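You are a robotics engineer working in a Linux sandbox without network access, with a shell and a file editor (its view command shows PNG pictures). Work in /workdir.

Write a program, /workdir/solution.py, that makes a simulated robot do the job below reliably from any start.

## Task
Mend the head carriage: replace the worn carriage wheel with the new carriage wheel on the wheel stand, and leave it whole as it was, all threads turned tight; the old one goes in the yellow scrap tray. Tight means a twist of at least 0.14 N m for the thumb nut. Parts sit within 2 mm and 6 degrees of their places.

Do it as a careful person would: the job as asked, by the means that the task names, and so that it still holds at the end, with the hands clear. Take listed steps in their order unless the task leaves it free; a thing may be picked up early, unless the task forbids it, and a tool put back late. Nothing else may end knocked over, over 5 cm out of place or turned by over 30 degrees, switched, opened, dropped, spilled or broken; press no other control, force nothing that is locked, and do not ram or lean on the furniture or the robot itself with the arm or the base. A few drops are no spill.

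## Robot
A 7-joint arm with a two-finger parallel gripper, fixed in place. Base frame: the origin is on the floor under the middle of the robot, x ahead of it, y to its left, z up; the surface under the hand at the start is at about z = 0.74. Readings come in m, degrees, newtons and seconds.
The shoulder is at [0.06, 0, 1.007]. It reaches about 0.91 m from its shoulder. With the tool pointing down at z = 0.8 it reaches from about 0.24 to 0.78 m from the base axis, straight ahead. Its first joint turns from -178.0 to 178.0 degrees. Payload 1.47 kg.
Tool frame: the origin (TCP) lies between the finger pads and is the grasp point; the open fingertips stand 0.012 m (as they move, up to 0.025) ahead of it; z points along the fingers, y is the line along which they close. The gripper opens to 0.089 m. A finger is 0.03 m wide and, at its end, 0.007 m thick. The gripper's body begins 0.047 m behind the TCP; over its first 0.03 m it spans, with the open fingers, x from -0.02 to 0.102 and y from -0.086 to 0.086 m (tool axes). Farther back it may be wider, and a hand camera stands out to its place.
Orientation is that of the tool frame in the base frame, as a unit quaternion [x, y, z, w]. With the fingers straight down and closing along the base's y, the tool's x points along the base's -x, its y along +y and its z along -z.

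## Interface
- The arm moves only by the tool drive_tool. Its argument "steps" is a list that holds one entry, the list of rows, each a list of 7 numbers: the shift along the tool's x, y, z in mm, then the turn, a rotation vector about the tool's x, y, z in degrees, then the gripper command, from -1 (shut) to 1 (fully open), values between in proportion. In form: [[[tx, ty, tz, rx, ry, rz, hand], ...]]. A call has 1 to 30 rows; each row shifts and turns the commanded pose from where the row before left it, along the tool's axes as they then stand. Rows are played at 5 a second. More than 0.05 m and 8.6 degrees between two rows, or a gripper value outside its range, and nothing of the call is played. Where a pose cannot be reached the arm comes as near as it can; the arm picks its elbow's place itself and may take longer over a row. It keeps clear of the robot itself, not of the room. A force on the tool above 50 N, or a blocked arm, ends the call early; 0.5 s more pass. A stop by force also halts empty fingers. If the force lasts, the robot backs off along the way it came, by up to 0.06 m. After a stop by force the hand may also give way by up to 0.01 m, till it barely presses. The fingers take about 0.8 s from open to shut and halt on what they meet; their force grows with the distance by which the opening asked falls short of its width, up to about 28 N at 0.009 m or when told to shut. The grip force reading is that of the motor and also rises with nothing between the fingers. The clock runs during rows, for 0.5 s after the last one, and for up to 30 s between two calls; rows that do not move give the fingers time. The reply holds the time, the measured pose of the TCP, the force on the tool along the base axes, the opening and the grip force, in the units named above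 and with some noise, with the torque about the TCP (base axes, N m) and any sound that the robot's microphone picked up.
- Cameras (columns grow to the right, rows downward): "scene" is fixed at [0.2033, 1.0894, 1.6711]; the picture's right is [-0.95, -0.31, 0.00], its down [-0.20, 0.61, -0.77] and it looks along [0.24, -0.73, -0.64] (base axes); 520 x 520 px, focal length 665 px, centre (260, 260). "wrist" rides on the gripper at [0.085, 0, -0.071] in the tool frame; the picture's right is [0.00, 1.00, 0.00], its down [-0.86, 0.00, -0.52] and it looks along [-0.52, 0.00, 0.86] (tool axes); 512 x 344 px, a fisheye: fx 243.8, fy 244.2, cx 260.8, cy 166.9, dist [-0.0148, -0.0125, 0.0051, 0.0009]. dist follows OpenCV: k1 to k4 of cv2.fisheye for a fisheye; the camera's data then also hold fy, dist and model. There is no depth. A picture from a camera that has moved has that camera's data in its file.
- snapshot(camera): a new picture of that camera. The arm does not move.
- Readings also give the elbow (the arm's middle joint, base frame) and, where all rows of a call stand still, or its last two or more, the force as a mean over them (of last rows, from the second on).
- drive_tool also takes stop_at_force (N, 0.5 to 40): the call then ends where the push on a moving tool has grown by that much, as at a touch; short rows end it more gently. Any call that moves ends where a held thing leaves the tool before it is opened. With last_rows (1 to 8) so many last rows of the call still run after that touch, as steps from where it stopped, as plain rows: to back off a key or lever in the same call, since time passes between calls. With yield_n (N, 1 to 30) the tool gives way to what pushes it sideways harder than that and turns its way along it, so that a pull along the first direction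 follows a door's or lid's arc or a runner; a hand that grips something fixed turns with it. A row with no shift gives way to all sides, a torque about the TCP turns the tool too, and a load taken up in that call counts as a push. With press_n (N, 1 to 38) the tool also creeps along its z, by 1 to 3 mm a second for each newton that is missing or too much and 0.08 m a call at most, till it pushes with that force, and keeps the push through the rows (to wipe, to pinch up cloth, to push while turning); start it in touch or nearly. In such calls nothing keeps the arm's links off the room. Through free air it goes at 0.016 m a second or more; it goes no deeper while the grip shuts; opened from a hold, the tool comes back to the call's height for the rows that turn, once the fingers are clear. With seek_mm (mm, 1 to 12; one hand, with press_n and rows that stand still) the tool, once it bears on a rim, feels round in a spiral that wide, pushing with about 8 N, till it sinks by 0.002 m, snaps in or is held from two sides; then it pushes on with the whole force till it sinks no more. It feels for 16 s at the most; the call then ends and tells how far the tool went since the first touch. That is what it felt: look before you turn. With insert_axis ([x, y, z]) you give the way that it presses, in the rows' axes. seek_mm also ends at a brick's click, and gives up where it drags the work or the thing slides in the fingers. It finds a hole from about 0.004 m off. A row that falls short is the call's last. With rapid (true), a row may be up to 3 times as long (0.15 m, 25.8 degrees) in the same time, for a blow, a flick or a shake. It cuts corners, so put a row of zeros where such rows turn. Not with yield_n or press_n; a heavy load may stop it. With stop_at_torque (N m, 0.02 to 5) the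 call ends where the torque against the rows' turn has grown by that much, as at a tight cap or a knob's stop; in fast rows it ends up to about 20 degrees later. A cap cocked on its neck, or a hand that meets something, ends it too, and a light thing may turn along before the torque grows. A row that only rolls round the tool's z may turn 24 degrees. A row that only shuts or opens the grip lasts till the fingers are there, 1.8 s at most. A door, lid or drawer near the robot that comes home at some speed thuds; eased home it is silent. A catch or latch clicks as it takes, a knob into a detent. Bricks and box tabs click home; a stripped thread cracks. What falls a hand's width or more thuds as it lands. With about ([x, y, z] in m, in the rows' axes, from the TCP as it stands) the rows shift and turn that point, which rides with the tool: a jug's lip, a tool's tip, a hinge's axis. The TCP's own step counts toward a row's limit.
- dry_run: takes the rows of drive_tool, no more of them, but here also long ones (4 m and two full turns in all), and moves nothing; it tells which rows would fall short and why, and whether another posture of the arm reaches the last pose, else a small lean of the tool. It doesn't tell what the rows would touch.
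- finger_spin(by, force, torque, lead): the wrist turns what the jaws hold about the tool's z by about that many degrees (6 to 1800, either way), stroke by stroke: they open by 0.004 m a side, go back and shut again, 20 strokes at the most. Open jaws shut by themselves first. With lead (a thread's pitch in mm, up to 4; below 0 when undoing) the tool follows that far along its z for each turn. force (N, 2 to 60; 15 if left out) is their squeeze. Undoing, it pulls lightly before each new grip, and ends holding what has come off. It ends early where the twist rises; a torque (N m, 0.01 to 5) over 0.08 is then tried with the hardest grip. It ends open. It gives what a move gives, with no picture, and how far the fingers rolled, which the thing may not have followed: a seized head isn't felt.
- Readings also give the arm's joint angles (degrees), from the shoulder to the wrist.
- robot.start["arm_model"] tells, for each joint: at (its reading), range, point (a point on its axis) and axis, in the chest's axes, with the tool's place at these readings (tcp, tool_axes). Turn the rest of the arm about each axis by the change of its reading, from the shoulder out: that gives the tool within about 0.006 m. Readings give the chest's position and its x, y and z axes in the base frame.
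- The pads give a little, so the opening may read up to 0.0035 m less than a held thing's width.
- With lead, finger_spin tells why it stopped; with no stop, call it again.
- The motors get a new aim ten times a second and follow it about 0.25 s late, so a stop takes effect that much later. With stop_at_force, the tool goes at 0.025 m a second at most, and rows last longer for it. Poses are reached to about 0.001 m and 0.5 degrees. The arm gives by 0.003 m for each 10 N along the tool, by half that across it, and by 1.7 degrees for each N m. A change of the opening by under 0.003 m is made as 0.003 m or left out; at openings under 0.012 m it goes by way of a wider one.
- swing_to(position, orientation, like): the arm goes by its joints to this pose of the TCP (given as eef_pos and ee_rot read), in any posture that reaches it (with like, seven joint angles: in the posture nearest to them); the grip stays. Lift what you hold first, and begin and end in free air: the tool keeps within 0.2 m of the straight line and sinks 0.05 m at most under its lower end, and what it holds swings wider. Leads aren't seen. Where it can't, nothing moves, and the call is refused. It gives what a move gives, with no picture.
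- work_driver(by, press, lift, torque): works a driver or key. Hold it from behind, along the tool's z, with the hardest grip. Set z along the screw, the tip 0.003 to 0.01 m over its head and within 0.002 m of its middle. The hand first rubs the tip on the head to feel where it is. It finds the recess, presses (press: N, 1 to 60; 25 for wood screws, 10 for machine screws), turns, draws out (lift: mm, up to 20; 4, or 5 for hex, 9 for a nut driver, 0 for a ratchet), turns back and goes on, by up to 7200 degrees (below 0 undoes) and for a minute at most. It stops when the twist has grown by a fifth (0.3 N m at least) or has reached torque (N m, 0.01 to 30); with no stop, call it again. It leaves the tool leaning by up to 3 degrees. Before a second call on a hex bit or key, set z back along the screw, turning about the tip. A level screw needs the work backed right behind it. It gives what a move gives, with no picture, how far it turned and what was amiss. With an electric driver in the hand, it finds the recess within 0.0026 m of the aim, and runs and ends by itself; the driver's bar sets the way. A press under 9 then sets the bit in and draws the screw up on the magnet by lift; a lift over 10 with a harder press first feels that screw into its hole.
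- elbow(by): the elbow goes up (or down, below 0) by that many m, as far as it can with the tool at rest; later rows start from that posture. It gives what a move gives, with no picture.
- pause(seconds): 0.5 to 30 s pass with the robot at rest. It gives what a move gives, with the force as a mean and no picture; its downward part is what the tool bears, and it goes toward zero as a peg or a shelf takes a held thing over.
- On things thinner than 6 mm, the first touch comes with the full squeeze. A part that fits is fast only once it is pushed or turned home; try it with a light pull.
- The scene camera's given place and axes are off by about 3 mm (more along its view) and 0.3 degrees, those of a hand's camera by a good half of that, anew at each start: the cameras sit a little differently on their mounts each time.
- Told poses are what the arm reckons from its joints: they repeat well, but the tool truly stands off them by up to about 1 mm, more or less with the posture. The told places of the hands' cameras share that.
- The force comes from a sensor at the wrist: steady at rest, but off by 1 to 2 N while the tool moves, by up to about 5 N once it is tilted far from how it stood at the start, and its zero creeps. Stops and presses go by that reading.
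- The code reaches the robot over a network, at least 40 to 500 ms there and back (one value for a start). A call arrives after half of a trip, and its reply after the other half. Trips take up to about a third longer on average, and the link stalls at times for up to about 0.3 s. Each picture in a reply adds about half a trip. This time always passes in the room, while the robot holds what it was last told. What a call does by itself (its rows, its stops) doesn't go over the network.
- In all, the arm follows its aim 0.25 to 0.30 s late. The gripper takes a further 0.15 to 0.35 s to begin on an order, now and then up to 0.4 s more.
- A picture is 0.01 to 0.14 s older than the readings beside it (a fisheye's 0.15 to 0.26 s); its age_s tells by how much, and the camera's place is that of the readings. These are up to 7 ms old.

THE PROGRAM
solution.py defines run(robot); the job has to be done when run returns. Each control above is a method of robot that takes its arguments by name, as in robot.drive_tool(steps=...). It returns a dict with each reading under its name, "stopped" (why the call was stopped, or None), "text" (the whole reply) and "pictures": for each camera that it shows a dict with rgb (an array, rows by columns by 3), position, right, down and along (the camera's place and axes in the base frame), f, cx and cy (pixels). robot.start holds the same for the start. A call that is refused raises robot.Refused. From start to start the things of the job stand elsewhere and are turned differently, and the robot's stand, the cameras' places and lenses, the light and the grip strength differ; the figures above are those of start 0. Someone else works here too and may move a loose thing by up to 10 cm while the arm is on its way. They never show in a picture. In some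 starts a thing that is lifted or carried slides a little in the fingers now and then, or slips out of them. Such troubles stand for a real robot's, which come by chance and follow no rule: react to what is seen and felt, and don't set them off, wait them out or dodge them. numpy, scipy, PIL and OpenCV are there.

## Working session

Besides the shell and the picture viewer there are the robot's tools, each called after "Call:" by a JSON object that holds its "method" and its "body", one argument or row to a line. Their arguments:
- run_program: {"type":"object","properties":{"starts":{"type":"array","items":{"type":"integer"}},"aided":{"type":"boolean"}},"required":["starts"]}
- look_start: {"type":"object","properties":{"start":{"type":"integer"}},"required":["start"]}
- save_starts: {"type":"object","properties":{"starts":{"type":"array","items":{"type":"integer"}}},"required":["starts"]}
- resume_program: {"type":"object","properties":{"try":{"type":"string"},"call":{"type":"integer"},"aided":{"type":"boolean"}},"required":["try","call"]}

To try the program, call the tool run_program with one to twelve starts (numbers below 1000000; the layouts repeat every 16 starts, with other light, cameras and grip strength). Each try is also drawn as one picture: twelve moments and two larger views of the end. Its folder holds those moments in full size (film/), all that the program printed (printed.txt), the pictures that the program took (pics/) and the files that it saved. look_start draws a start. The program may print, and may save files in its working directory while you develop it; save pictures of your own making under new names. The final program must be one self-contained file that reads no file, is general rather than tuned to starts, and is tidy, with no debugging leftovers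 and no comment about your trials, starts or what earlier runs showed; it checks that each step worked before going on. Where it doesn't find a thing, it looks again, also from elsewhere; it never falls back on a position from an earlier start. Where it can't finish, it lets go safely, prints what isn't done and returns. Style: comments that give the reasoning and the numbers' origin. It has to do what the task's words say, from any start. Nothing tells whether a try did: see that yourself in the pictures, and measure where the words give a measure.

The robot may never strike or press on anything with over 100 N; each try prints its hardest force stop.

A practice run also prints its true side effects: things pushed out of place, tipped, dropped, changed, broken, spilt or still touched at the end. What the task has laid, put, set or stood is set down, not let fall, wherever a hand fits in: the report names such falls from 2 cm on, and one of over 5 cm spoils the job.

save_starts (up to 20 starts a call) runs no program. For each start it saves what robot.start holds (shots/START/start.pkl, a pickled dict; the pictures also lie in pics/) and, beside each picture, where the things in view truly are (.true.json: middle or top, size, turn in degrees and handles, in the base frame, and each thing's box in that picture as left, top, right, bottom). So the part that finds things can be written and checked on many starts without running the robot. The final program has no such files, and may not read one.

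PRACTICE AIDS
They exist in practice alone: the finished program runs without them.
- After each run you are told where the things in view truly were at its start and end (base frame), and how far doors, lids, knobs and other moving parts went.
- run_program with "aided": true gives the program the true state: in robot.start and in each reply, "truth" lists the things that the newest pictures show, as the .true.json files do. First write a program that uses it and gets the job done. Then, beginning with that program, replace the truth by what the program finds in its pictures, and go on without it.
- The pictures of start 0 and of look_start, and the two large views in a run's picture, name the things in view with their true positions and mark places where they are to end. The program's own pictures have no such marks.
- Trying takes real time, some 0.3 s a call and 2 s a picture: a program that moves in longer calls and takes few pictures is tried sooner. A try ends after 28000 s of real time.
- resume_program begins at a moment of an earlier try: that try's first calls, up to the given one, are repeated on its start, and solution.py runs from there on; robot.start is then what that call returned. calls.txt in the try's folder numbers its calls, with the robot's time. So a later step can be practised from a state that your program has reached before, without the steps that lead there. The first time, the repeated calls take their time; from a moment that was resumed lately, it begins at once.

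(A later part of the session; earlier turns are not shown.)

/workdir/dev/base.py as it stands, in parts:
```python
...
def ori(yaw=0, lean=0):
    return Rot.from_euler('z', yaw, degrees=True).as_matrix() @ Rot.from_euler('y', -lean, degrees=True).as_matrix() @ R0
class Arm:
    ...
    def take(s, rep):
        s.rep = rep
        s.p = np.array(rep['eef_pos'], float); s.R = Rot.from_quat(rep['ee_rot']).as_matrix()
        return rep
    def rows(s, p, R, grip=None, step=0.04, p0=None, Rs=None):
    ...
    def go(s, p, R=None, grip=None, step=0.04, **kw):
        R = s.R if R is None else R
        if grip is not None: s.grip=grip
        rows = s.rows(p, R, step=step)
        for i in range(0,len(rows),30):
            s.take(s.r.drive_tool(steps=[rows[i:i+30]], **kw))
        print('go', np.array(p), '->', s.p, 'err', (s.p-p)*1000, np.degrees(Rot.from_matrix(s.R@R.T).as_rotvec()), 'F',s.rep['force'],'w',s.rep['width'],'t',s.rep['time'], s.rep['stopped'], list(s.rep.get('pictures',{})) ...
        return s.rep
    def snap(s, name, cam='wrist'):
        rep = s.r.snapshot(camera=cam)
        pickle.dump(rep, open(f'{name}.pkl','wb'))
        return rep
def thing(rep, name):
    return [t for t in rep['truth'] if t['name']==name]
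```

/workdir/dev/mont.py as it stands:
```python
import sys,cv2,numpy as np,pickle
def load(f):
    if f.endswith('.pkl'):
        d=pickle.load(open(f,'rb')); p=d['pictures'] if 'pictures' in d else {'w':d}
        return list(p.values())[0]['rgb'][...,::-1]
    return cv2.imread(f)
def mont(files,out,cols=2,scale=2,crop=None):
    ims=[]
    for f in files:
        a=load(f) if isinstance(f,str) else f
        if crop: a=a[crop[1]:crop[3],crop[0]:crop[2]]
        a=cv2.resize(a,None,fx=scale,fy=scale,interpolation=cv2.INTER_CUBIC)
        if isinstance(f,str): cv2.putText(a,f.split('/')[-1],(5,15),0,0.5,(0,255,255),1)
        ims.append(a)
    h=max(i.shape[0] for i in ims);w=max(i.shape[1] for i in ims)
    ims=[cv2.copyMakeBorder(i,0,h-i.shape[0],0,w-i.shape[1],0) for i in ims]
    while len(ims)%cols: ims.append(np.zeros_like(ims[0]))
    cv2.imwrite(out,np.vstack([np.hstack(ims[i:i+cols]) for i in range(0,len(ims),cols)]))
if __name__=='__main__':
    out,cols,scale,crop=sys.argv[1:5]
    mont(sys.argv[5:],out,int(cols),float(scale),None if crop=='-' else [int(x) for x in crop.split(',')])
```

View /workdir/tmp/m.png

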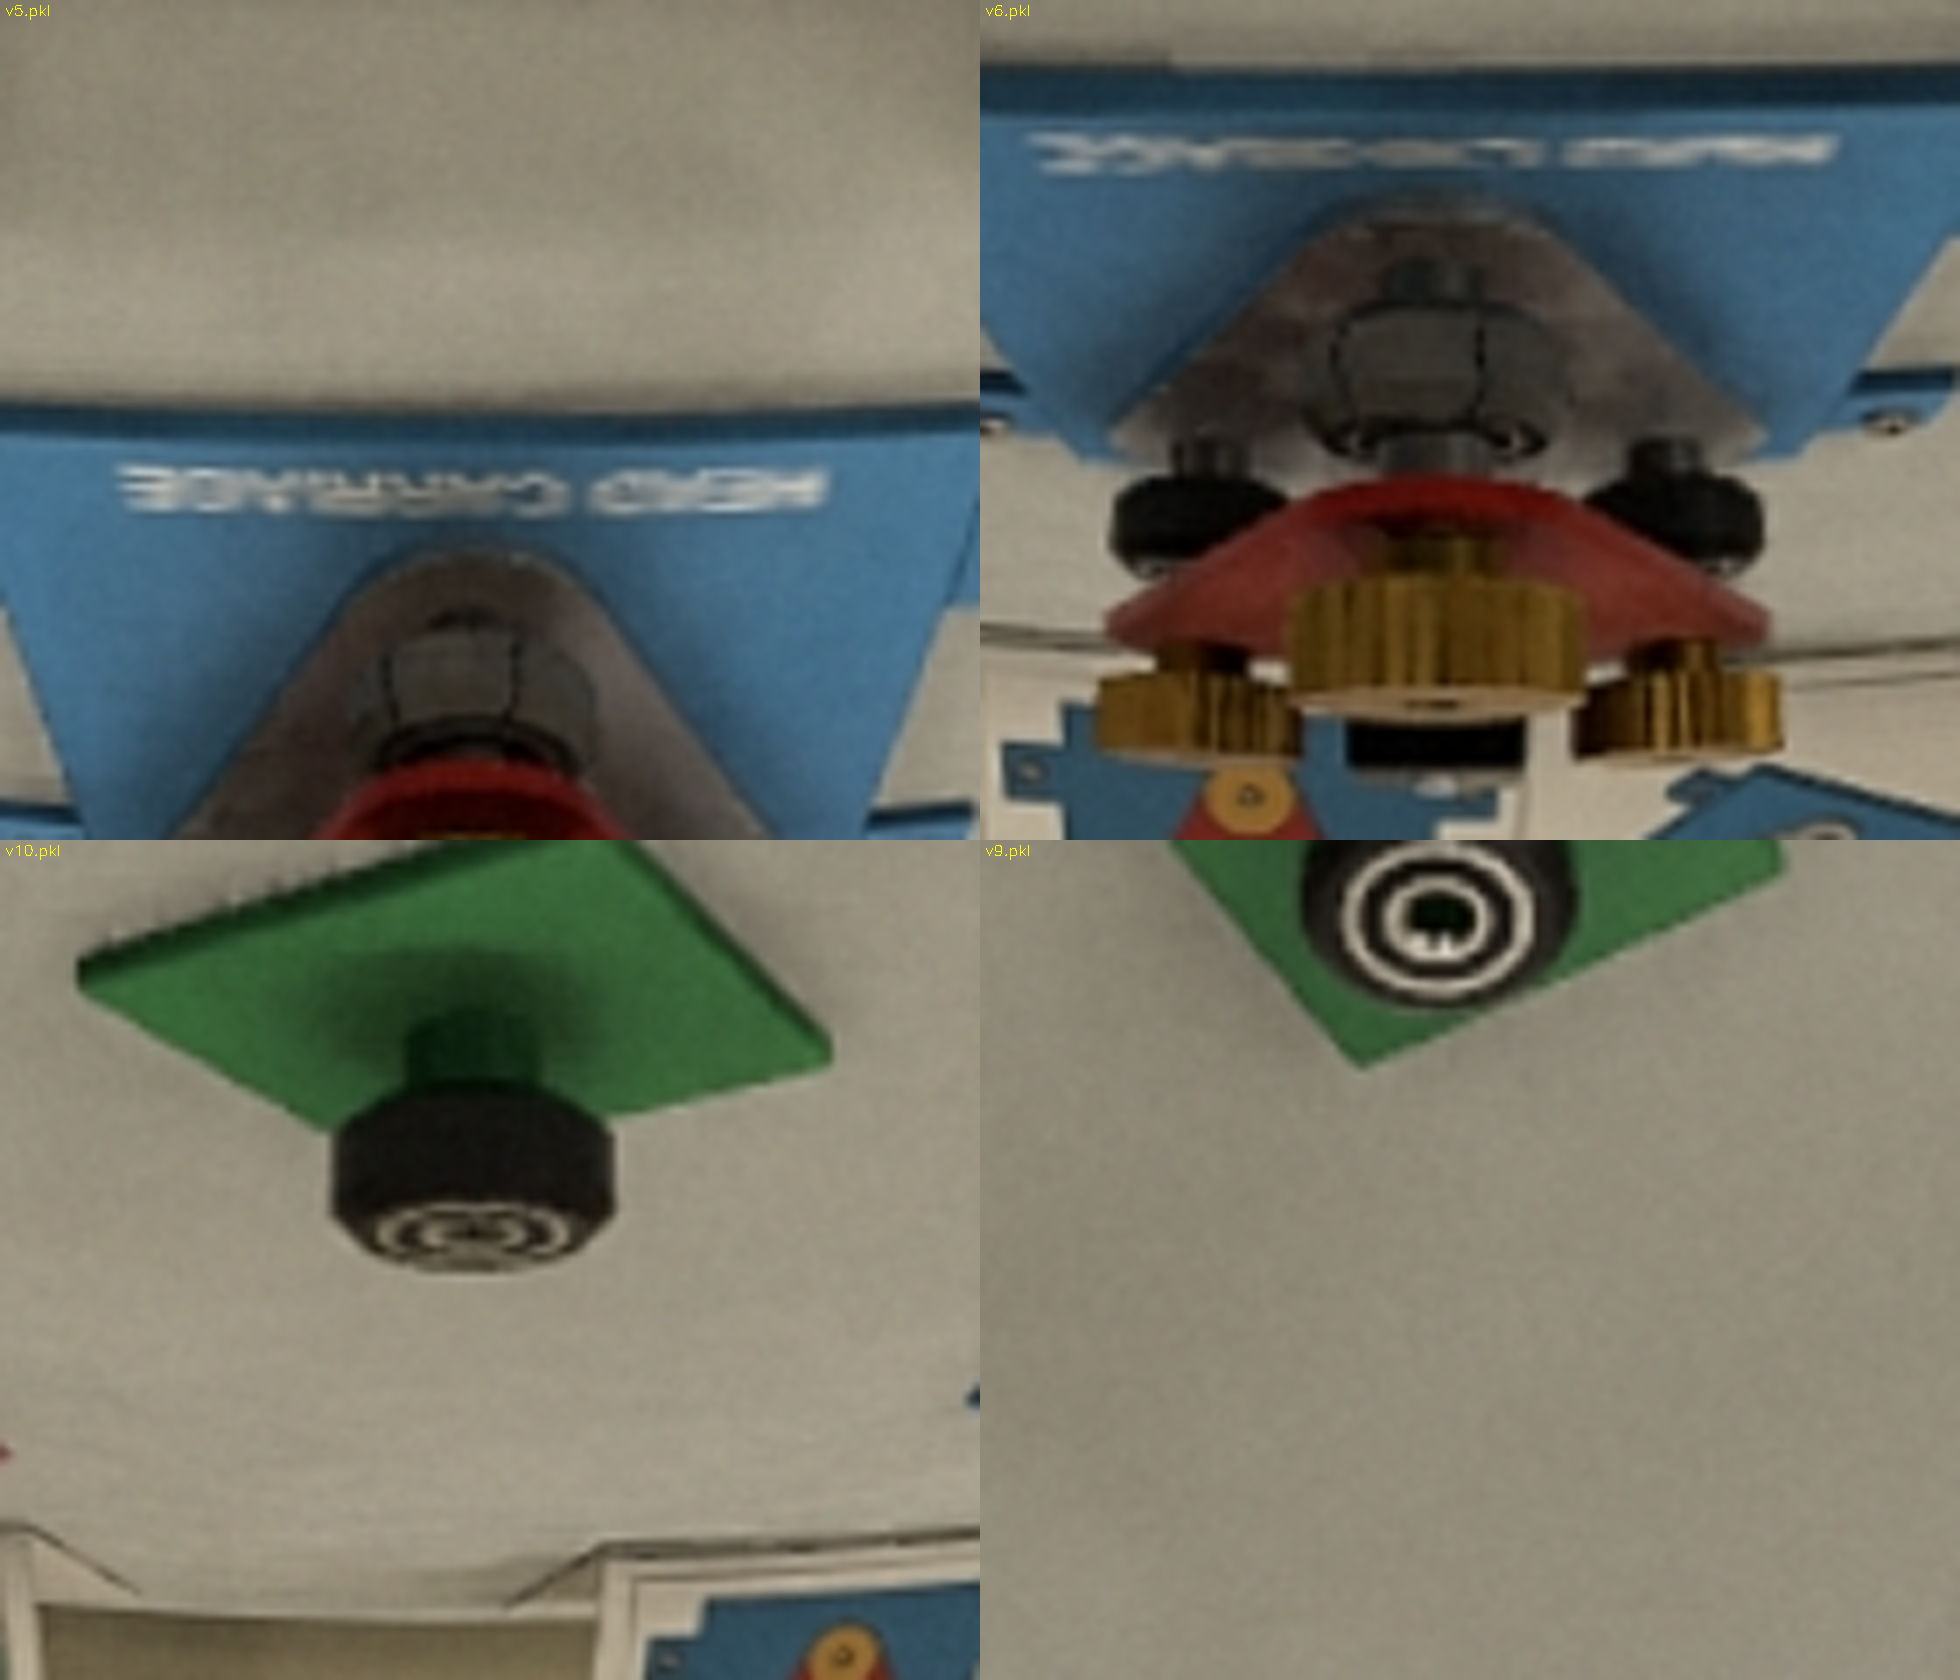

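View /workdir/tmp/m2.png

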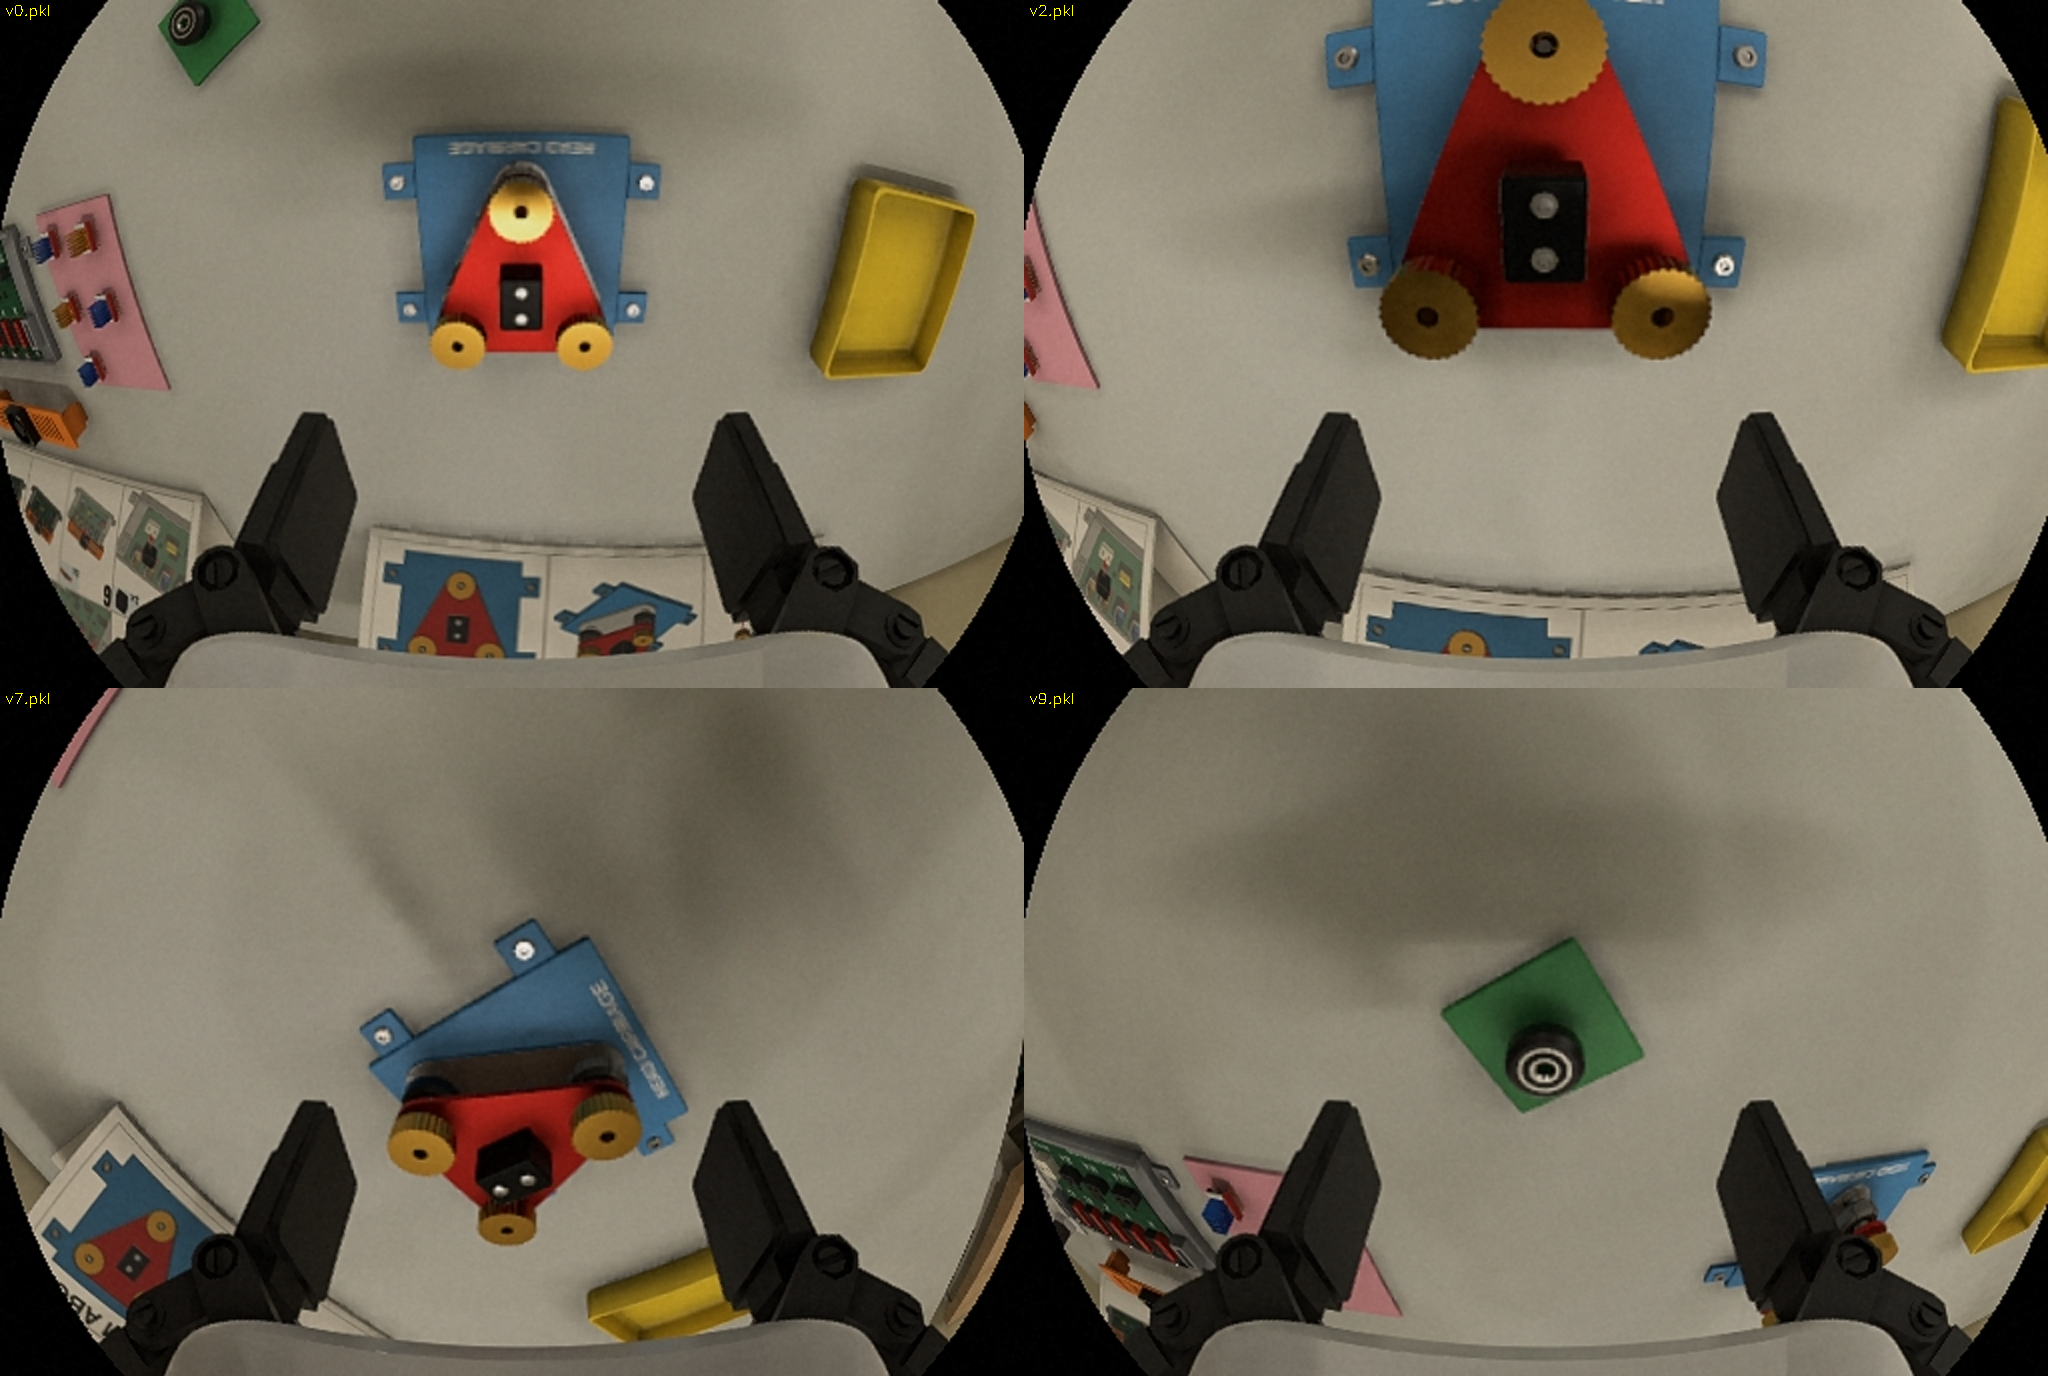

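```bash
cd /workdir; cat > dev/cam.py <<'E'
import numpy as np, cv2, pickle, json
class Cam:
    def __init__(s,p):
        s.rgb=p['rgb']; s.o=np.array(p['position'],float)
        A=np.array([p['right'],p['down'],p['along']],float)
        u,_,vt=np.linalg.svd(A); s.A=u@vt
        s.f=np.array([p['f'],p.get('fy',p['f'])]); s.c=np.array([p['cx'],p['cy']]); s.k=p.get('dist') if p.get('model')=='fisheye' else None
    def proj(s,P):
        q=(np.asarray(P)-s.o)@s.A.T
        if s.k is None: return q[...,:2]/q[...,2:]*s.f+s.c
        r=np.hypot(q[...,0],q[...,1])+1e-12; t=np.arctan2(r,q[...,2]); t2=t*t
        td=t*(1+t2*(s.k[0]+t2*(s.k[1]+t2*(s.k[2]+t2*s.k[3]))))
        return q[...,:2]*(td/r)[...,None]*s.f+s.c
    def ray(s,uv):
        m=(np.asarray(uv,float)-s.c)/s.f
        if s.k is None: d=np.concatenate([m,np.ones_like(m[...,:1])],-1)
        else:
            td=np.linalg.norm(m,axis=-1)+1e-12; t=td.copy()
            for _ in range(8):
                t2=t*t; t=td/(1+t2*(s.k[0]+t2*(s.k[1]+t2*(s.k[2]+t2*s.k[3]))))
            d=np.concatenate([m*(np.sin(t)/td)[...,None],np.cos(t)[...,None]],-1)
        return d@s.A
    def hit(s,uv,z):
        d=s.ray(uv); return s.o+d*((z-s.o[2])/d[...,2])[...,None]
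    def rect(s,c,z,half,res):
        n=int(2*half/res); g=(np.arange(n)-(n-1)/2)*res
        X,Y=np.meshgrid(g,g,indexing='ij')
        uv=s.proj(np.stack([c[0]+X,c[1]+Y,np.full_like(X,z)],-1)).astype(np.float32)
        return cv2.remap(s.rgb,uv[...,0],uv[...,1],cv2.INTER_CUBIC)
def load(f):
    if f.endswith('.png'):
        p=json.load(open(f[:-4]+'.json')); p['rgb']=cv2.imread(f)[...,::-1].copy(); return Cam(p)
    d=pickle.load(open(f,'rb')); return Cam(list(d['pictures'].values())[0])
def grid(im,res,step=0.01):
    im=im.copy(); n=im.shape[0]; c=(n-1)/2
    for k in range(-30,31):
        v=int(round(c+k*step/res))
        if 0<=v<n:
            col=(0,255,0) if k==0 else (0,255,255)
            im[v,::3]=col; im[::3,v]=col
    return im
E
cat > tmp/a.py <<'E'
import sys; sys.path.insert(0,'dev')
from cam import *; from mont import mont
ims=[]
for v,z in ((2,0.787),(1,0.787),(0,0.787),(2,0.773),(2,0.791),(0,0.744)):
    c=load(f'runs/002_start0/v{v}.pkl')
    ims.append(grid(c.rect([0.536,0.138],z,0.08,0.00025),0.00025)[...,::-1])
mont(ims,'tmp/m.png',3,1)
c=load('runs/002_start0/v0.pkl')
for uv in ([186,264],[300,270],[408,268]): print(c.hit(uv,0.74))
c=load('runs/002_start0/pics/000_scene.png')
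print(c.hit([52,361],0.74),c.hit([170,238],0.74),c.o+c.ray([100,120])*np.array([[0.9],[1],[1.1]]))
E
python3 tmp/a.py
cat > dev/e2.py <<'E'
def run(robot):
    a = Arm(robot)
    c = np.array(thing(robot.start,'front plate')[0]['centre'])
    r=a.go(c+[0,0,0.08], ori(-90))
    print(r['text'])
    def d(rows,**kw):
        p=a.p.copy(); R=a.R.copy(); t=a.rep['time']
        a.take(robot.drive_tool(steps=[rows],**kw))
        print(rows[0],len(rows),kw,'-> d',R.T@(a.p-p)*1000,np.degrees(Rot.from_matrix(R.T@a.R).as_rotvec()),'p',a.p,'dt %.1f'%(a.rep['time']-t),a.rep['force'],a.rep['width'])
    Z=[0,0,0,0,0,0,1]
    for i in range(3): d([Z])
    d([Z]*5)
    a.take(robot.pause(seconds=1)); print(a.p)
    for i in range(4): d([[0.3,0,0,0,0,0,1]])
    for i in range(4): d([[-0.5,0,0,0,0,0,1]])
    for i in range(4): d([[0,1,0,0,0,0,1]])
    for i in range(3): d([[0,-1,0,0,0,0,1],Z,Z])
    for i in range(4): d([[0,0,2,0,0,0,1]])
    for i in range(3): d([[0,0,-5,0,0,0,1],Z,Z])
    for i in range(3): d([[0,0,1,0,0,0,1]]*10)
    for i in range(3): d([[0,0,-1,0,0,0,1]]*10,stop_at_force=5)
    for i in range(3): d([[0,0,0,0.3,0,0,1]])
    for i in range(3): d([[0,0,0,0,0,0.3,1]])
    for i in range(3):
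        d([[30,0,0,0,0,0,1]]); d([Z]); d([[-30,0,0,0,0,0,1],Z,Z]); d([Z])
    for g in (0.5,0,-0.2,-0.3,-0.4,-0.5,-1,-0.2):
        d([[0,0,0,0,0,0,g]]); a.snap(f'g{g}')
E
cat dev/base.py dev/e2.py > solution.py
```

```text
[0.77359238 0.01659774 0.74      ]
[0.78424019 0.20255685 0.74      ]
[0.82256753 0.43067092 0.74      ]
[0.8245418  0.42316357 0.74      ] [0.76797965 0.01541819 0.74      ] [[0.66050842 0.38337972 1.24062216]
 [0.71130935 0.30493303 1.19279129]
 [0.76211029 0.22648633 1.14496041]]
```

Call:
{"method": "run_program", "body": {
  "starts": [0],
  "aided": true
}}

```text
start 0: the program ran to its end; ended at 96 s after 68 calls; force stops 0; side effects: none; picture: runs/003_start0/film.png
truly, at the start (base frame, m): carriage wheel middle [0.566, 0.166, 0.759], turned -90.0 degrees; carriage wheel middle [0.403, -0.022, 0.757], turned -59.0 degrees; front plate middle [0.536, 0.138, 0.778], turned -90.0 degrees; thumb nut middle [0.566, 0.166, 0.78], turned -90.0 degrees; thumb nut middle [0.566, 0.11, 0.78], turned -90.0 degrees; thumb nut middle [0.505, 0.138, 0.78], turned -90.0 degrees; worn carriage wheel middle [0.505, 0.138, 0.759], turned -90.0 degrees; yellow scrap tray top [0.545, 0.368, 0.744], turned -90.0 degrees; wheel stand middle [0.403, -0.022, 0.748], turned -59.0 degrees; scrap tray middle [0.545, 0.368, 0.752], turned -90.0 degrees
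truly, at the end (base frame, m): carriage wheel middle [0.566, 0.166, 0.759], turned -90.0 degrees; carriage wheel middle [0.403, -0.022, 0.757], turned -59.0 degrees; front plate middle [0.536, 0.138, 0.778], turned -90.0 degrees; thumb nut middle [0.566, 0.166, 0.78], turned -90.0 degrees; thumb nut middle [0.566, 0.11, 0.78], turned -90.0 degrees; thumb nut middle [0.505, 0.138, 0.78], turned -90.0 degrees; worn carriage wheel middle [0.505, 0.138, 0.759], turned -90.0 degrees; yellow scrap tray top [0.545, 0.368, 0.744], turned -90.0 degrees; wheel stand middle [0.403, -0.022, 0.748], turned -59.0 degrees; scrap tray middle [0.545, 0.368, 0.752], turned -90.0 degrees; blue stepper driver middle [0.56, -0.145, 0.755], turned -90.0 degrees; gold stepper driver middle [0.508, -0.145, 0.755], turned -90.0 degrees; antistatic mat middle [0.56, -0.17, 0.742], turned -90.0 degrees; carriage leaflet middle [0.885, 0.215, 0.873], turned -97.0 degrees; gold stepper driver middle [0.56, -0.195, 0.755], turned -90.0 degrees; blue stepper driver middle [0.508, -0.195, 0.755], turned -90.0 degrees
] 0.0887
[30, 0, 0, 0, 0, 0, 1] 1 {} -> d [29.9053  0.14    0.3365] [ 0.0803 -0.0816  0.0007] p [0.5371 0.1676 0.8648] dt 1.3 [0.2, 0.0, -0.1] 0.0887
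[0, 0, 0, 0, 0, 0, 1] 1 {} -> d [-0.3    0.003 -0.1  ] [-0.0803  0.0816 -0.0007] p [0.5371 0.1673 0.8649] dt 1.1 [0.3, -0.1, -0.1] 0.0887
[-30, 0, 0, 0, 0, 0, 1] 3 {} -> d [-29.9027   0.0661   0.0603] [0. 0. 0.] p [0.5367 0.1374 0.8648] dt 1.5 [0.1, 0.1, 0.0] 0.0887
[0, 0, 0, 0, 0, 0, 1] 1 {} -> d [ 0.2    -0.0031  0.0003] [0. 0. 0.] p [0.5367 0.1376 0.8648] dt 1.2 [0.2, 0.0, 0.0] 0.0887
[30, 0, 0, 0, 0, 0, 1] 1 {} -> d [28.794  -0.5365  0.7457] [ 0.0803 -0.0816  0.0007] p [0.5366 0.1664 0.8641] dt 1.2 [0.4, -0.2, 0.1] 0.0887
[0, 0, 0, 0, 0, 0, 1] 1 {} -> d [ 0.3999 -0.0113 -0.2999] [-0.0803  0.0816 -0.0007] p [0.5366 0.1668 0.8644] dt 1.1 [0.0, -0.1, 0.1] 0.0887
[-30, 0, 0, 0, 0, 0, 1] 3 {} -> d [-29.5976   0.3552  -0.3438] [0. 0. 0.] p [0.5365 0.1372 0.8647] dt 1.5 [0.3, 0.1, 0.0] 0.0887
[0, 0, 0, 0, 0, 0, 1] 1 {} -> d [ 0.2    -0.0031  0.0003] [0. 0. 0.] p [0.5365 0.1374 0.8647] dt 1.1 [0.3, 0.1, 0.1] 0.0887
[30, 0, 0, 0, 0, 0, 1] 1 {} -> d [29.6013 -0.163  -0.1592] [ 0.081  -0.081   0.0823] p [0.5368 0.167  0.8649] dt 1.2 [0.0, -0.5, 0.5] 0.0887
[0, 0, 0, 0, 0, 0, 1] 1 {} -> d [ 0.2966 -0.2033  0.1034] [-0.081   0.081  -0.0823] p [0.5366 0.1673 0.8648] dt 1.1 [0.0, -0.1, 0.1] 0.0887
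[-30, 0, 0, 0, 0, 0, 1] 3 {} -> d [-29.9967   0.4707   0.2539] [0. 0. 0.] p [0.5366 0.1373 0.8645] dt 1.6 [0.2, 0.0, 0.0] 0.0887
[0, 0, 0, 0, 0, 0, 1] 1 {} -> d [ 0.1017  0.0969 -0.1014] [0. 0. 0.] p [0.5367 0.1374 0.8646] dt 1.1 [0.2, -0.1, -0.2] 0.0887
[0, 0, 0, 0, 0, 0, 0.5] 1 {} -> d [0. 0. 0.] [0. 0. 0.] p [0.5367 0.1374 0.8646] dt 1.9 [0.2, 0.0, 0.0] 0.0668
[0, 0, 0, 0, 0, 0, 0] 1 {} -> d [0. 0. 0.] [0. 0. 0.] p [0.5367 0.1374 0.8646] dt 2.3 [0.2, 0.0, 0.0] 0.0447
[0, 0, 0, 0, 0, 0, -0.2] 1 {} -> d [0. 0. 0.] [0. 0. 0.] p [0.5367 0.1374 0.8646] dt 1.9 [0.2, 0.0, 0.0] 0.036
[0, 0, 0, 0, 0, 0, -0.3] 1 {} -> d [0. 0. 0.] [0. 0. 0.] p [0.5367 0.1374 0.8646] dt 2.4 [0.1, 0.0, 0.1] 0.0307
[0, 0, 0, 0, 0, 0, -0.4] 1 {} -> d [0. 0. 0.] [0. 0. 0.] p [0.5367 0.1374 0.8646] dt 2.0 [0.3, 0.0, -0.1] 0.0267
[0, 0, 0, 0, 0, 0, -0.5] 1 {} -> d [0. 0. 0.] [0. 0. 0.] p [0.5367 0.1374 0.8646] dt 2.1 [0.3, -0.1, -0.1] 0.022
[0, 0, 0, 0, 0, 0, -1] 1 {} -> d [0. 0. 0.] [0. 0. 0.] p [0.5367 0.1374 0.8646] dt 2.5 [0.1, -0.1, 0.0] 0.0
[0, 0, 0, 0, 0, 0, -0.2] 1 {} -> d [0. 0. 0.] [0. 0. 0.] p [0.5367 0.1374 0.8646] dt 2.3 [0.2, -0.2, 0.0] 0.036
```

View /workdir/tmp/m.png

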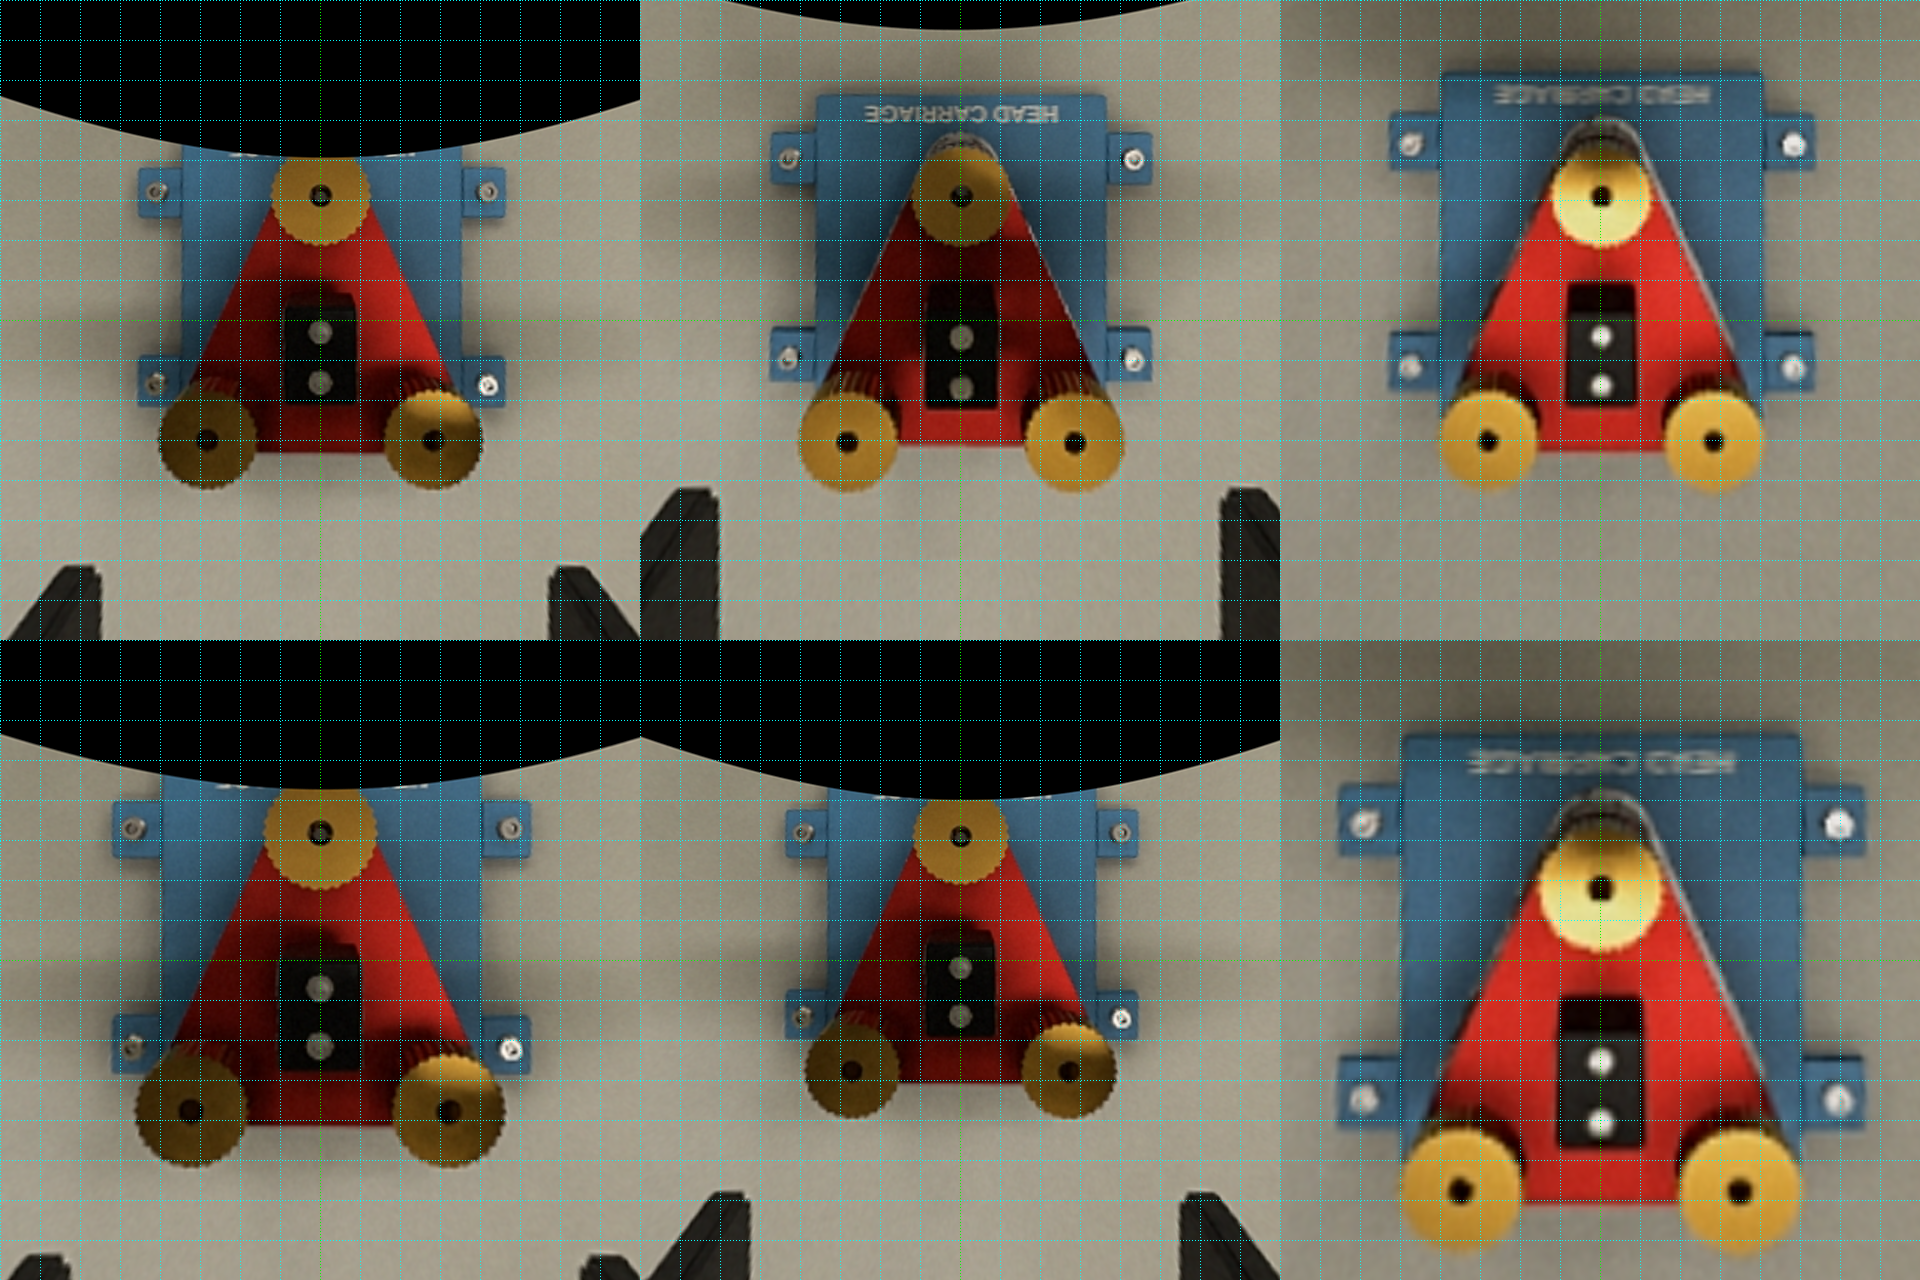

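```bash
cd /workdir; head -62 runs/003_start0/printed.txt | cut -c1-200; python3 dev/mont.py tmp/m.png 4 2 130,130,390,344 runs/003_start0/g{0.5,0,-0.2,-0.3,-0.4,-0.5,-1}.pkl
```

```text
go [0.536 0.138 0.858] -> [0.5358 0.1384 0.8571] err [-0.2  0.4 -0.9] [-0.081 -0.081 -0.   ] F [0.0, 0.1, -0.1] w 0.0887 t 3.2 None []
time: 3.2
eef_pos: [0.5358, 0.1384, 0.8571]
ee_rot: [0.707, 0.707, 0.0, 0.001]
force: [0.0, 0.1, -0.1]
wrist_torque: [-0.03, 0.0, 0.0]
width: 0.0887
finger_force: 0.1
joint angles: [52.3, 16.0, -37.6, 120.0, 12.9, 47.9, -83.0]
elbow: [0.159, 0.0759, 1.2771]
joints allow a turn about the tool's z of: [290.0, -100.0]
chest position: [0.0001, -0.0, 1.0068]
chest axes: [[1.0, 0.0, 0.0], [0.0, 1.0, 0.0], [0.0, 0.0, 1.0]]
[0, 0, 0, 0, 0, 0, 1] 1 {} -> d [-0.1004 -0.3996 -0.3004] [-0.1622  0.0001 -0.162 ] p [0.5354 0.1383 0.8574] dt 1.2 [0.2, 0.0, -0.1] 0.0887
[0, 0, 0, 0, 0, 0, 1] 1 {} -> d [ 0.0001 -0.0004  0.1   ] [0. 0. 0.] p [0.5354 0.1383 0.8573] dt 1.1 [0.1, -0.2, -0.2] 0.0887
[0, 0, 0, 0, 0, 0, 1] 1 {} -> d [0. 0. 0.] [0. 0. 0.] p [0.5354 0.1383 0.8573] dt 1.1 [0.1, -0.1, -0.1] 0.0887
[0, 0, 0, 0, 0, 0, 1] 5 {} -> d [0. 0. 0.] [0. 0. 0.] p [0.5354 0.1383 0.8573] dt 2.0 [0.1, -0.1, -0.1] 0.0887
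[0.5354 0.1383 0.8573]
[0.3, 0, 0, 0, 0, 0, 1] 1 {} -> d [0. 0. 0.] [0. 0. 0.] p [0.5354 0.1383 0.8573] dt 1.2 [0.0, 0.0, -0.1] 0.0887
[0.3, 0, 0, 0, 0, 0, 1] 1 {} -> d [ 0.699   0.3024 -0.0997] [0. 0. 0.] p [0.5357 0.139  0.8574] dt 1.1 [0.2, -0.2, -0.1] 0.0887
[0.3, 0, 0, 0, 0, 0, 1] 1 {} -> d [-0.4003 -0.0003 -0.1994] [ 0.0813 -0.081   0.0809] p [0.5357 0.1386 0.8576] dt 1.1 [0.2, 0.0, 0.1] 0.0887
[0.3, 0, 0, 0, 0, 0, 1] 1 {} -> d [ 1.4007 -0.2983  0.0952] [0. 0. 0.] p [0.5354 0.14   0.8575] dt 1.2 [0.0, 0.0, -0.2] 0.0887
[-0.5, 0, 0, 0, 0, 0, 1] 1 {} -> d [-0.1    -0.0001  0.0003] [0. 0. 0.] p [0.5354 0.1399 0.8575] dt 1.1 [0.1, 0.0, -0.2] 0.0887
[-0.5, 0, 0, 0, 0, 0, 1] 1 {} -> d [-1.4004  0.298   0.0048] [0. 0. 0.] p [0.5357 0.1385 0.8575] dt 1.2 [0.0, 0.1, 0.0] 0.0887
[-0.5, 0, 0, 0, 0, 0, 1] 1 {} -> d [ 0.0999 -0.0996 -0.1006] [0. 0. 0.] p [0.5356 0.1386 0.8576] dt 1.1 [0.1, 0.1, 0.0] 0.0887
[-0.5, 0, 0, 0, 0, 0, 1] 1 {} -> d [-0.9999  0.298   0.2037] [0. 0. 0.] p [0.5359 0.1376 0.8574] dt 1.2 [-0.1, 0.0, 0.0] 0.0887
[0, 1, 0, 0, 0, 0, 1] 1 {} -> d [0.399  0.9003 0.1014] [0. 0. 0.] p [0.5368 0.138  0.8573] dt 1.2 [-0.2, 0.0, -0.1] 0.0887
[0, 1, 0, 0, 0, 0, 1] 1 {} -> d [-0.702   1.1993 -0.0946] [0. 0. 0.] p [0.538  0.1373 0.8574] dt 1.1 [-0.1, -0.1, 0.0] 0.0887
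[0, 1, 0, 0, 0, 0, 1] 1 {} -> d [ 0.598   0.8017 -0.2994] [0. 0. 0.] p [0.5388 0.1379 0.8577] dt 1.1 [-0.1, 0.0, 0.0] 0.0887
[0, 1, 0, 0, 0, 0, 1] 1 {} -> d [-0.6011  0.7991  0.004 ] [0. 0. 0.] p [0.5396 0.1373 0.8577] dt 1.1 [0.1, -0.1, 0.1] 0.0887
[0, -1, 0, 0, 0, 0, 1] 3 {} -> d [ 0.6028 -1.2003  0.3949] [0. 0. 0.] p [0.5384 0.1379 0.8573] dt 1.5 [-0.1, -0.1, 0.1] 0.0887
[0, -1, 0, 0, 0, 0, 1] 3 {} -> d [-0.2992 -0.8001 -0.1014] [0. 0. 0.] p [0.5376 0.1376 0.8574] dt 1.5 [0.0, 0.0, 0.0] 0.0887
[0, -1, 0, 0, 0, 0, 1] 3 {} -> d [-0.3979 -1.1011  0.198 ] [0. 0. 0.] p [0.5365 0.1372 0.8572] dt 1.5 [0.0, 0.0, 0.0] 0.0887
[0, 0, 2, 0, 0, 0, 1] 1 {} -> d [-0.1942  0.0938  2.1008] [0. 0. 0.] p [0.5366 0.137  0.8551] dt 1.1 [0.0, 0.0, 0.0] 0.0887
[0, 0, 2, 0, 0, 0, 1] 1 {} -> d [ 0.2055 -0.1051  1.8991] [0. 0. 0.] p [0.5365 0.1372 0.8532] dt 1.2 [0.0, 0.1, 0.0] 0.0887
[0, 0, 2, 0, 0, 0, 1] 1 {} -> d [0.2059 0.1941 2.2   ] [0. 0. 0.] p [0.5367 0.1374 0.851 ] dt 1.2 [0.2, -0.1, 0.2] 0.0887
[0, 0, 2, 0, 0, 0, 1] 1 {} -> d [-0.0975  0.197   1.0008] [0. 0. 0.] p [0.5369 0.1373 0.85  ] dt 1.1 [0.2, -0.2, 0.1] 0.0887
[0, 0, -5, 0, 0, 0, 1] 3 {} -> d [ 0.0861 -0.1857 -5.0008] [0. 0. 0.] p [0.5367 0.1374 0.855 ] dt 1.5 [0.1, 0.2, -0.1] 0.0887
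[0, 0, -5, 0, 0, 0, 1] 3 {} -> d [-0.3123  0.1117 -4.2988] [0. 0. 0.] p [0.5368 0.1371 0.8593] dt 1.5 [0.1, 0.0, -0.1] 0.0887
[0, 0, -5, 0, 0, 0, 1] 3 {} -> d [ 0.1849 -0.0845 -5.4008] [0. 0. 0.] p [0.5367 0.1373 0.8647] dt 1.5 [0.1, 0.0, -0.2] 0.0887
[0, 0, 1, 0, 0, 0, 1] 10 {} -> d [ 0.1289 -0.0287 10.1996] [0. 0. 0.] p [0.5367 0.1374 0.8545] dt 3.0 [0.2, -0.1, 0.0] 0.0887
[0, 0, 1, 0, 0, 0, 1] 10 {} -> d [ 0.4281 -0.3271  9.7979] [0. 0. 0.] p [0.5364 0.1378 0.8447] dt 2.9 [0.2, 0.0, 0.0] 0.0887
[0, 0, 1, 0, 0, 0, 1] 10 {} -> d [-0.173   0.6717  9.9025] [0. 0. 0.] p [0.5371 0.1376 0.8348] dt 3.0 [0.1, -0.1, 0.1] 0.0887
[0, 0, -1, 0, 0, 0, 1] 10 {'stop_at_force': 5} -> d [  0.1723  -0.5712 -10.1022] [0. 0. 0.] p [0.5365 0.1378 0.8449] dt 2.9 [0.0, 0.0, -0.1] 0.0887
[0, 0, -1, 0, 0, 0, 1] 10 {'stop_at_force': 5} -> d [-0.127  -0.2727 -9.7005] [0. 0. 0.] p [0.5362 0.1377 0.8546] dt 3.0 [0.1, -0.1, 0.0] 0.0887
[0, 0, -1, 0, 0, 0, 1] 10 {'stop_at_force': 5} -> d [ -0.1301   0.1298 -10.5993] [0. 0. 0.] p [0.5363 0.1376 0.8652] dt 2.9 [0.2, 0.0, 0.0] 0.0887
[0, 0, 0, 0.3, 0, 0, 1] 1 {} -> d [0.0999 0.1001 0.    ] [ 0.5668  0.4056 -0.0813] p [0.5364 0.1377 0.8652] dt 1.1 [0.2, -0.1, 0.0] 0.0887
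[0, 0, 0, 0.3, 0, 0, 1] 1 {} -> d [-0.1008  0.0011  0.1996] [-0.0005  0.0001  0.0811] p [0.5364 0.1376 0.865 ] dt 1.2 [0.4, -0.1, -0.1] 0.0887
[0, 0, 0, 0.3, 0, 0, 1] 1 {} -> d [-0.0004  0.0007  0.1   ] [ 0.4868 -0.1618 -0.0795] p [0.5364 0.1376 0.8649] dt 1.2 [0.2, -0.1, -0.2] 0.0887
[0, 0, 0, 0, 0, 0.3, 1] 1 {} -> d [ 0.1     0.0972 -0.2014] [-0.001   0.0044  0.567 ] p [0.5365 0.1377 0.8651] dt 1.1 [0.2, 0.0, -0.1] 0.0887
[0, 0, 0, 0, 0, 0.3, 1] 1 {} -> d [-0.1001  0.0023  0.0998] [0. 0. 0.] p [0.5365 0.1376 0.865 ] dt 1.1 [0.3, 0.0, -0.1] 0.0887
[0, 0, 0, 0, 0, 0.3, 1] 1 {} -> d [ 0.1001 -0.0023 -0.0998] [-0.0003  0.0038  0.4859] p [0.5365 0.1377 0.8651] dt 1.1 [0.0, 0.1, -0.1] 0.0887
[30, 0, 0, 0, 0, 0, 1] 1 {} -> d [29.9053  0.14    0.3365] [ 0.0803 -0.0816  0.0007] p [0.5371 0.1676 0.8648] dt 1.3 [0.2, 0.0, -0.1] 0.0887
[0, 0, 0, 0, 0, 0, 1] 1 {} -> d [-0.3    0.003 -0.1  ] [-0.0803  0.0816 -0.0007] p [0.5371 0.1673 0.8649] dt 1.1 [0.3, -0.1, -0.1] 0.0887
[-30, 0, 0, 0, 0, 0, 1] 3 {} -> d [-29.9027   0.0661   0.0603] [0. 0. 0.] p [0.5367 0.1374 0.8648] dt 1.5 [0.1, 0.1, 0.0] 0.0887
[0, 0, 0, 0, 0, 0, 1] 1 {} -> d [ 0.2    -0.0031  0.0003] [0. 0. 0.] p [0.5367 0.1376 0.8648] dt 1.2 [0.2, 0.0, 0.0] 0.0887
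[30, 0, 0, 0, 0, 0, 1] 1 {} -> d [28.794  -0.5365  0.7457] [ 0.0803 -0.0816  0.0007] p [0.5366 0.1664 0.8641] dt 1.2 [0.4, -0.2, 0.1] 0.0887
[0, 0, 0, 0, 0, 0, 1] 1 {} -> d [ 0.3999 -0.0113 -0.2999] [-0.0803  0.0816 -0.0007] p [0.5366 0.1668 0.8644] dt 1.1 [0.0, -0.1, 0.1] 0.0887
[-30, 0, 0, 0, 0, 0, 1] 3 {} -> d [-29.5976   0.3552  -0.3438] [0. 0. 0.] p [0.5365 0.1372 0.8647] dt 1.5 [0.3, 0.1, 0.0] 0.0887
[0, 0, 0, 0, 0, 0, 1] 1 {} -> d [ 0.2    -0.0031  0.0003] [0. 0. 0.] p [0.5365 0.1374 0.8647] dt 1.1 [0.3, 0.1, 0.1] 0.0887
[30, 0, 0, 0, 0, 0, 1] 1 {} -> d [29.6013 -0.163  -0.1592] [ 0.081  -0.081   0.0823] p [0.5368 0.167  0.8649] dt 1.2 [0.0, -0.5, 0.5] 0.0887
[0, 0, 0, 0, 0, 0, 1] 1 {} -> d [ 0.2966 -0.2033  0.1034] [-0.081   0.081  -0.0823] p [0.5366 0.1673 0.8648] dt 1.1 [0.0, -0.1, 0.1] 0.0887
```

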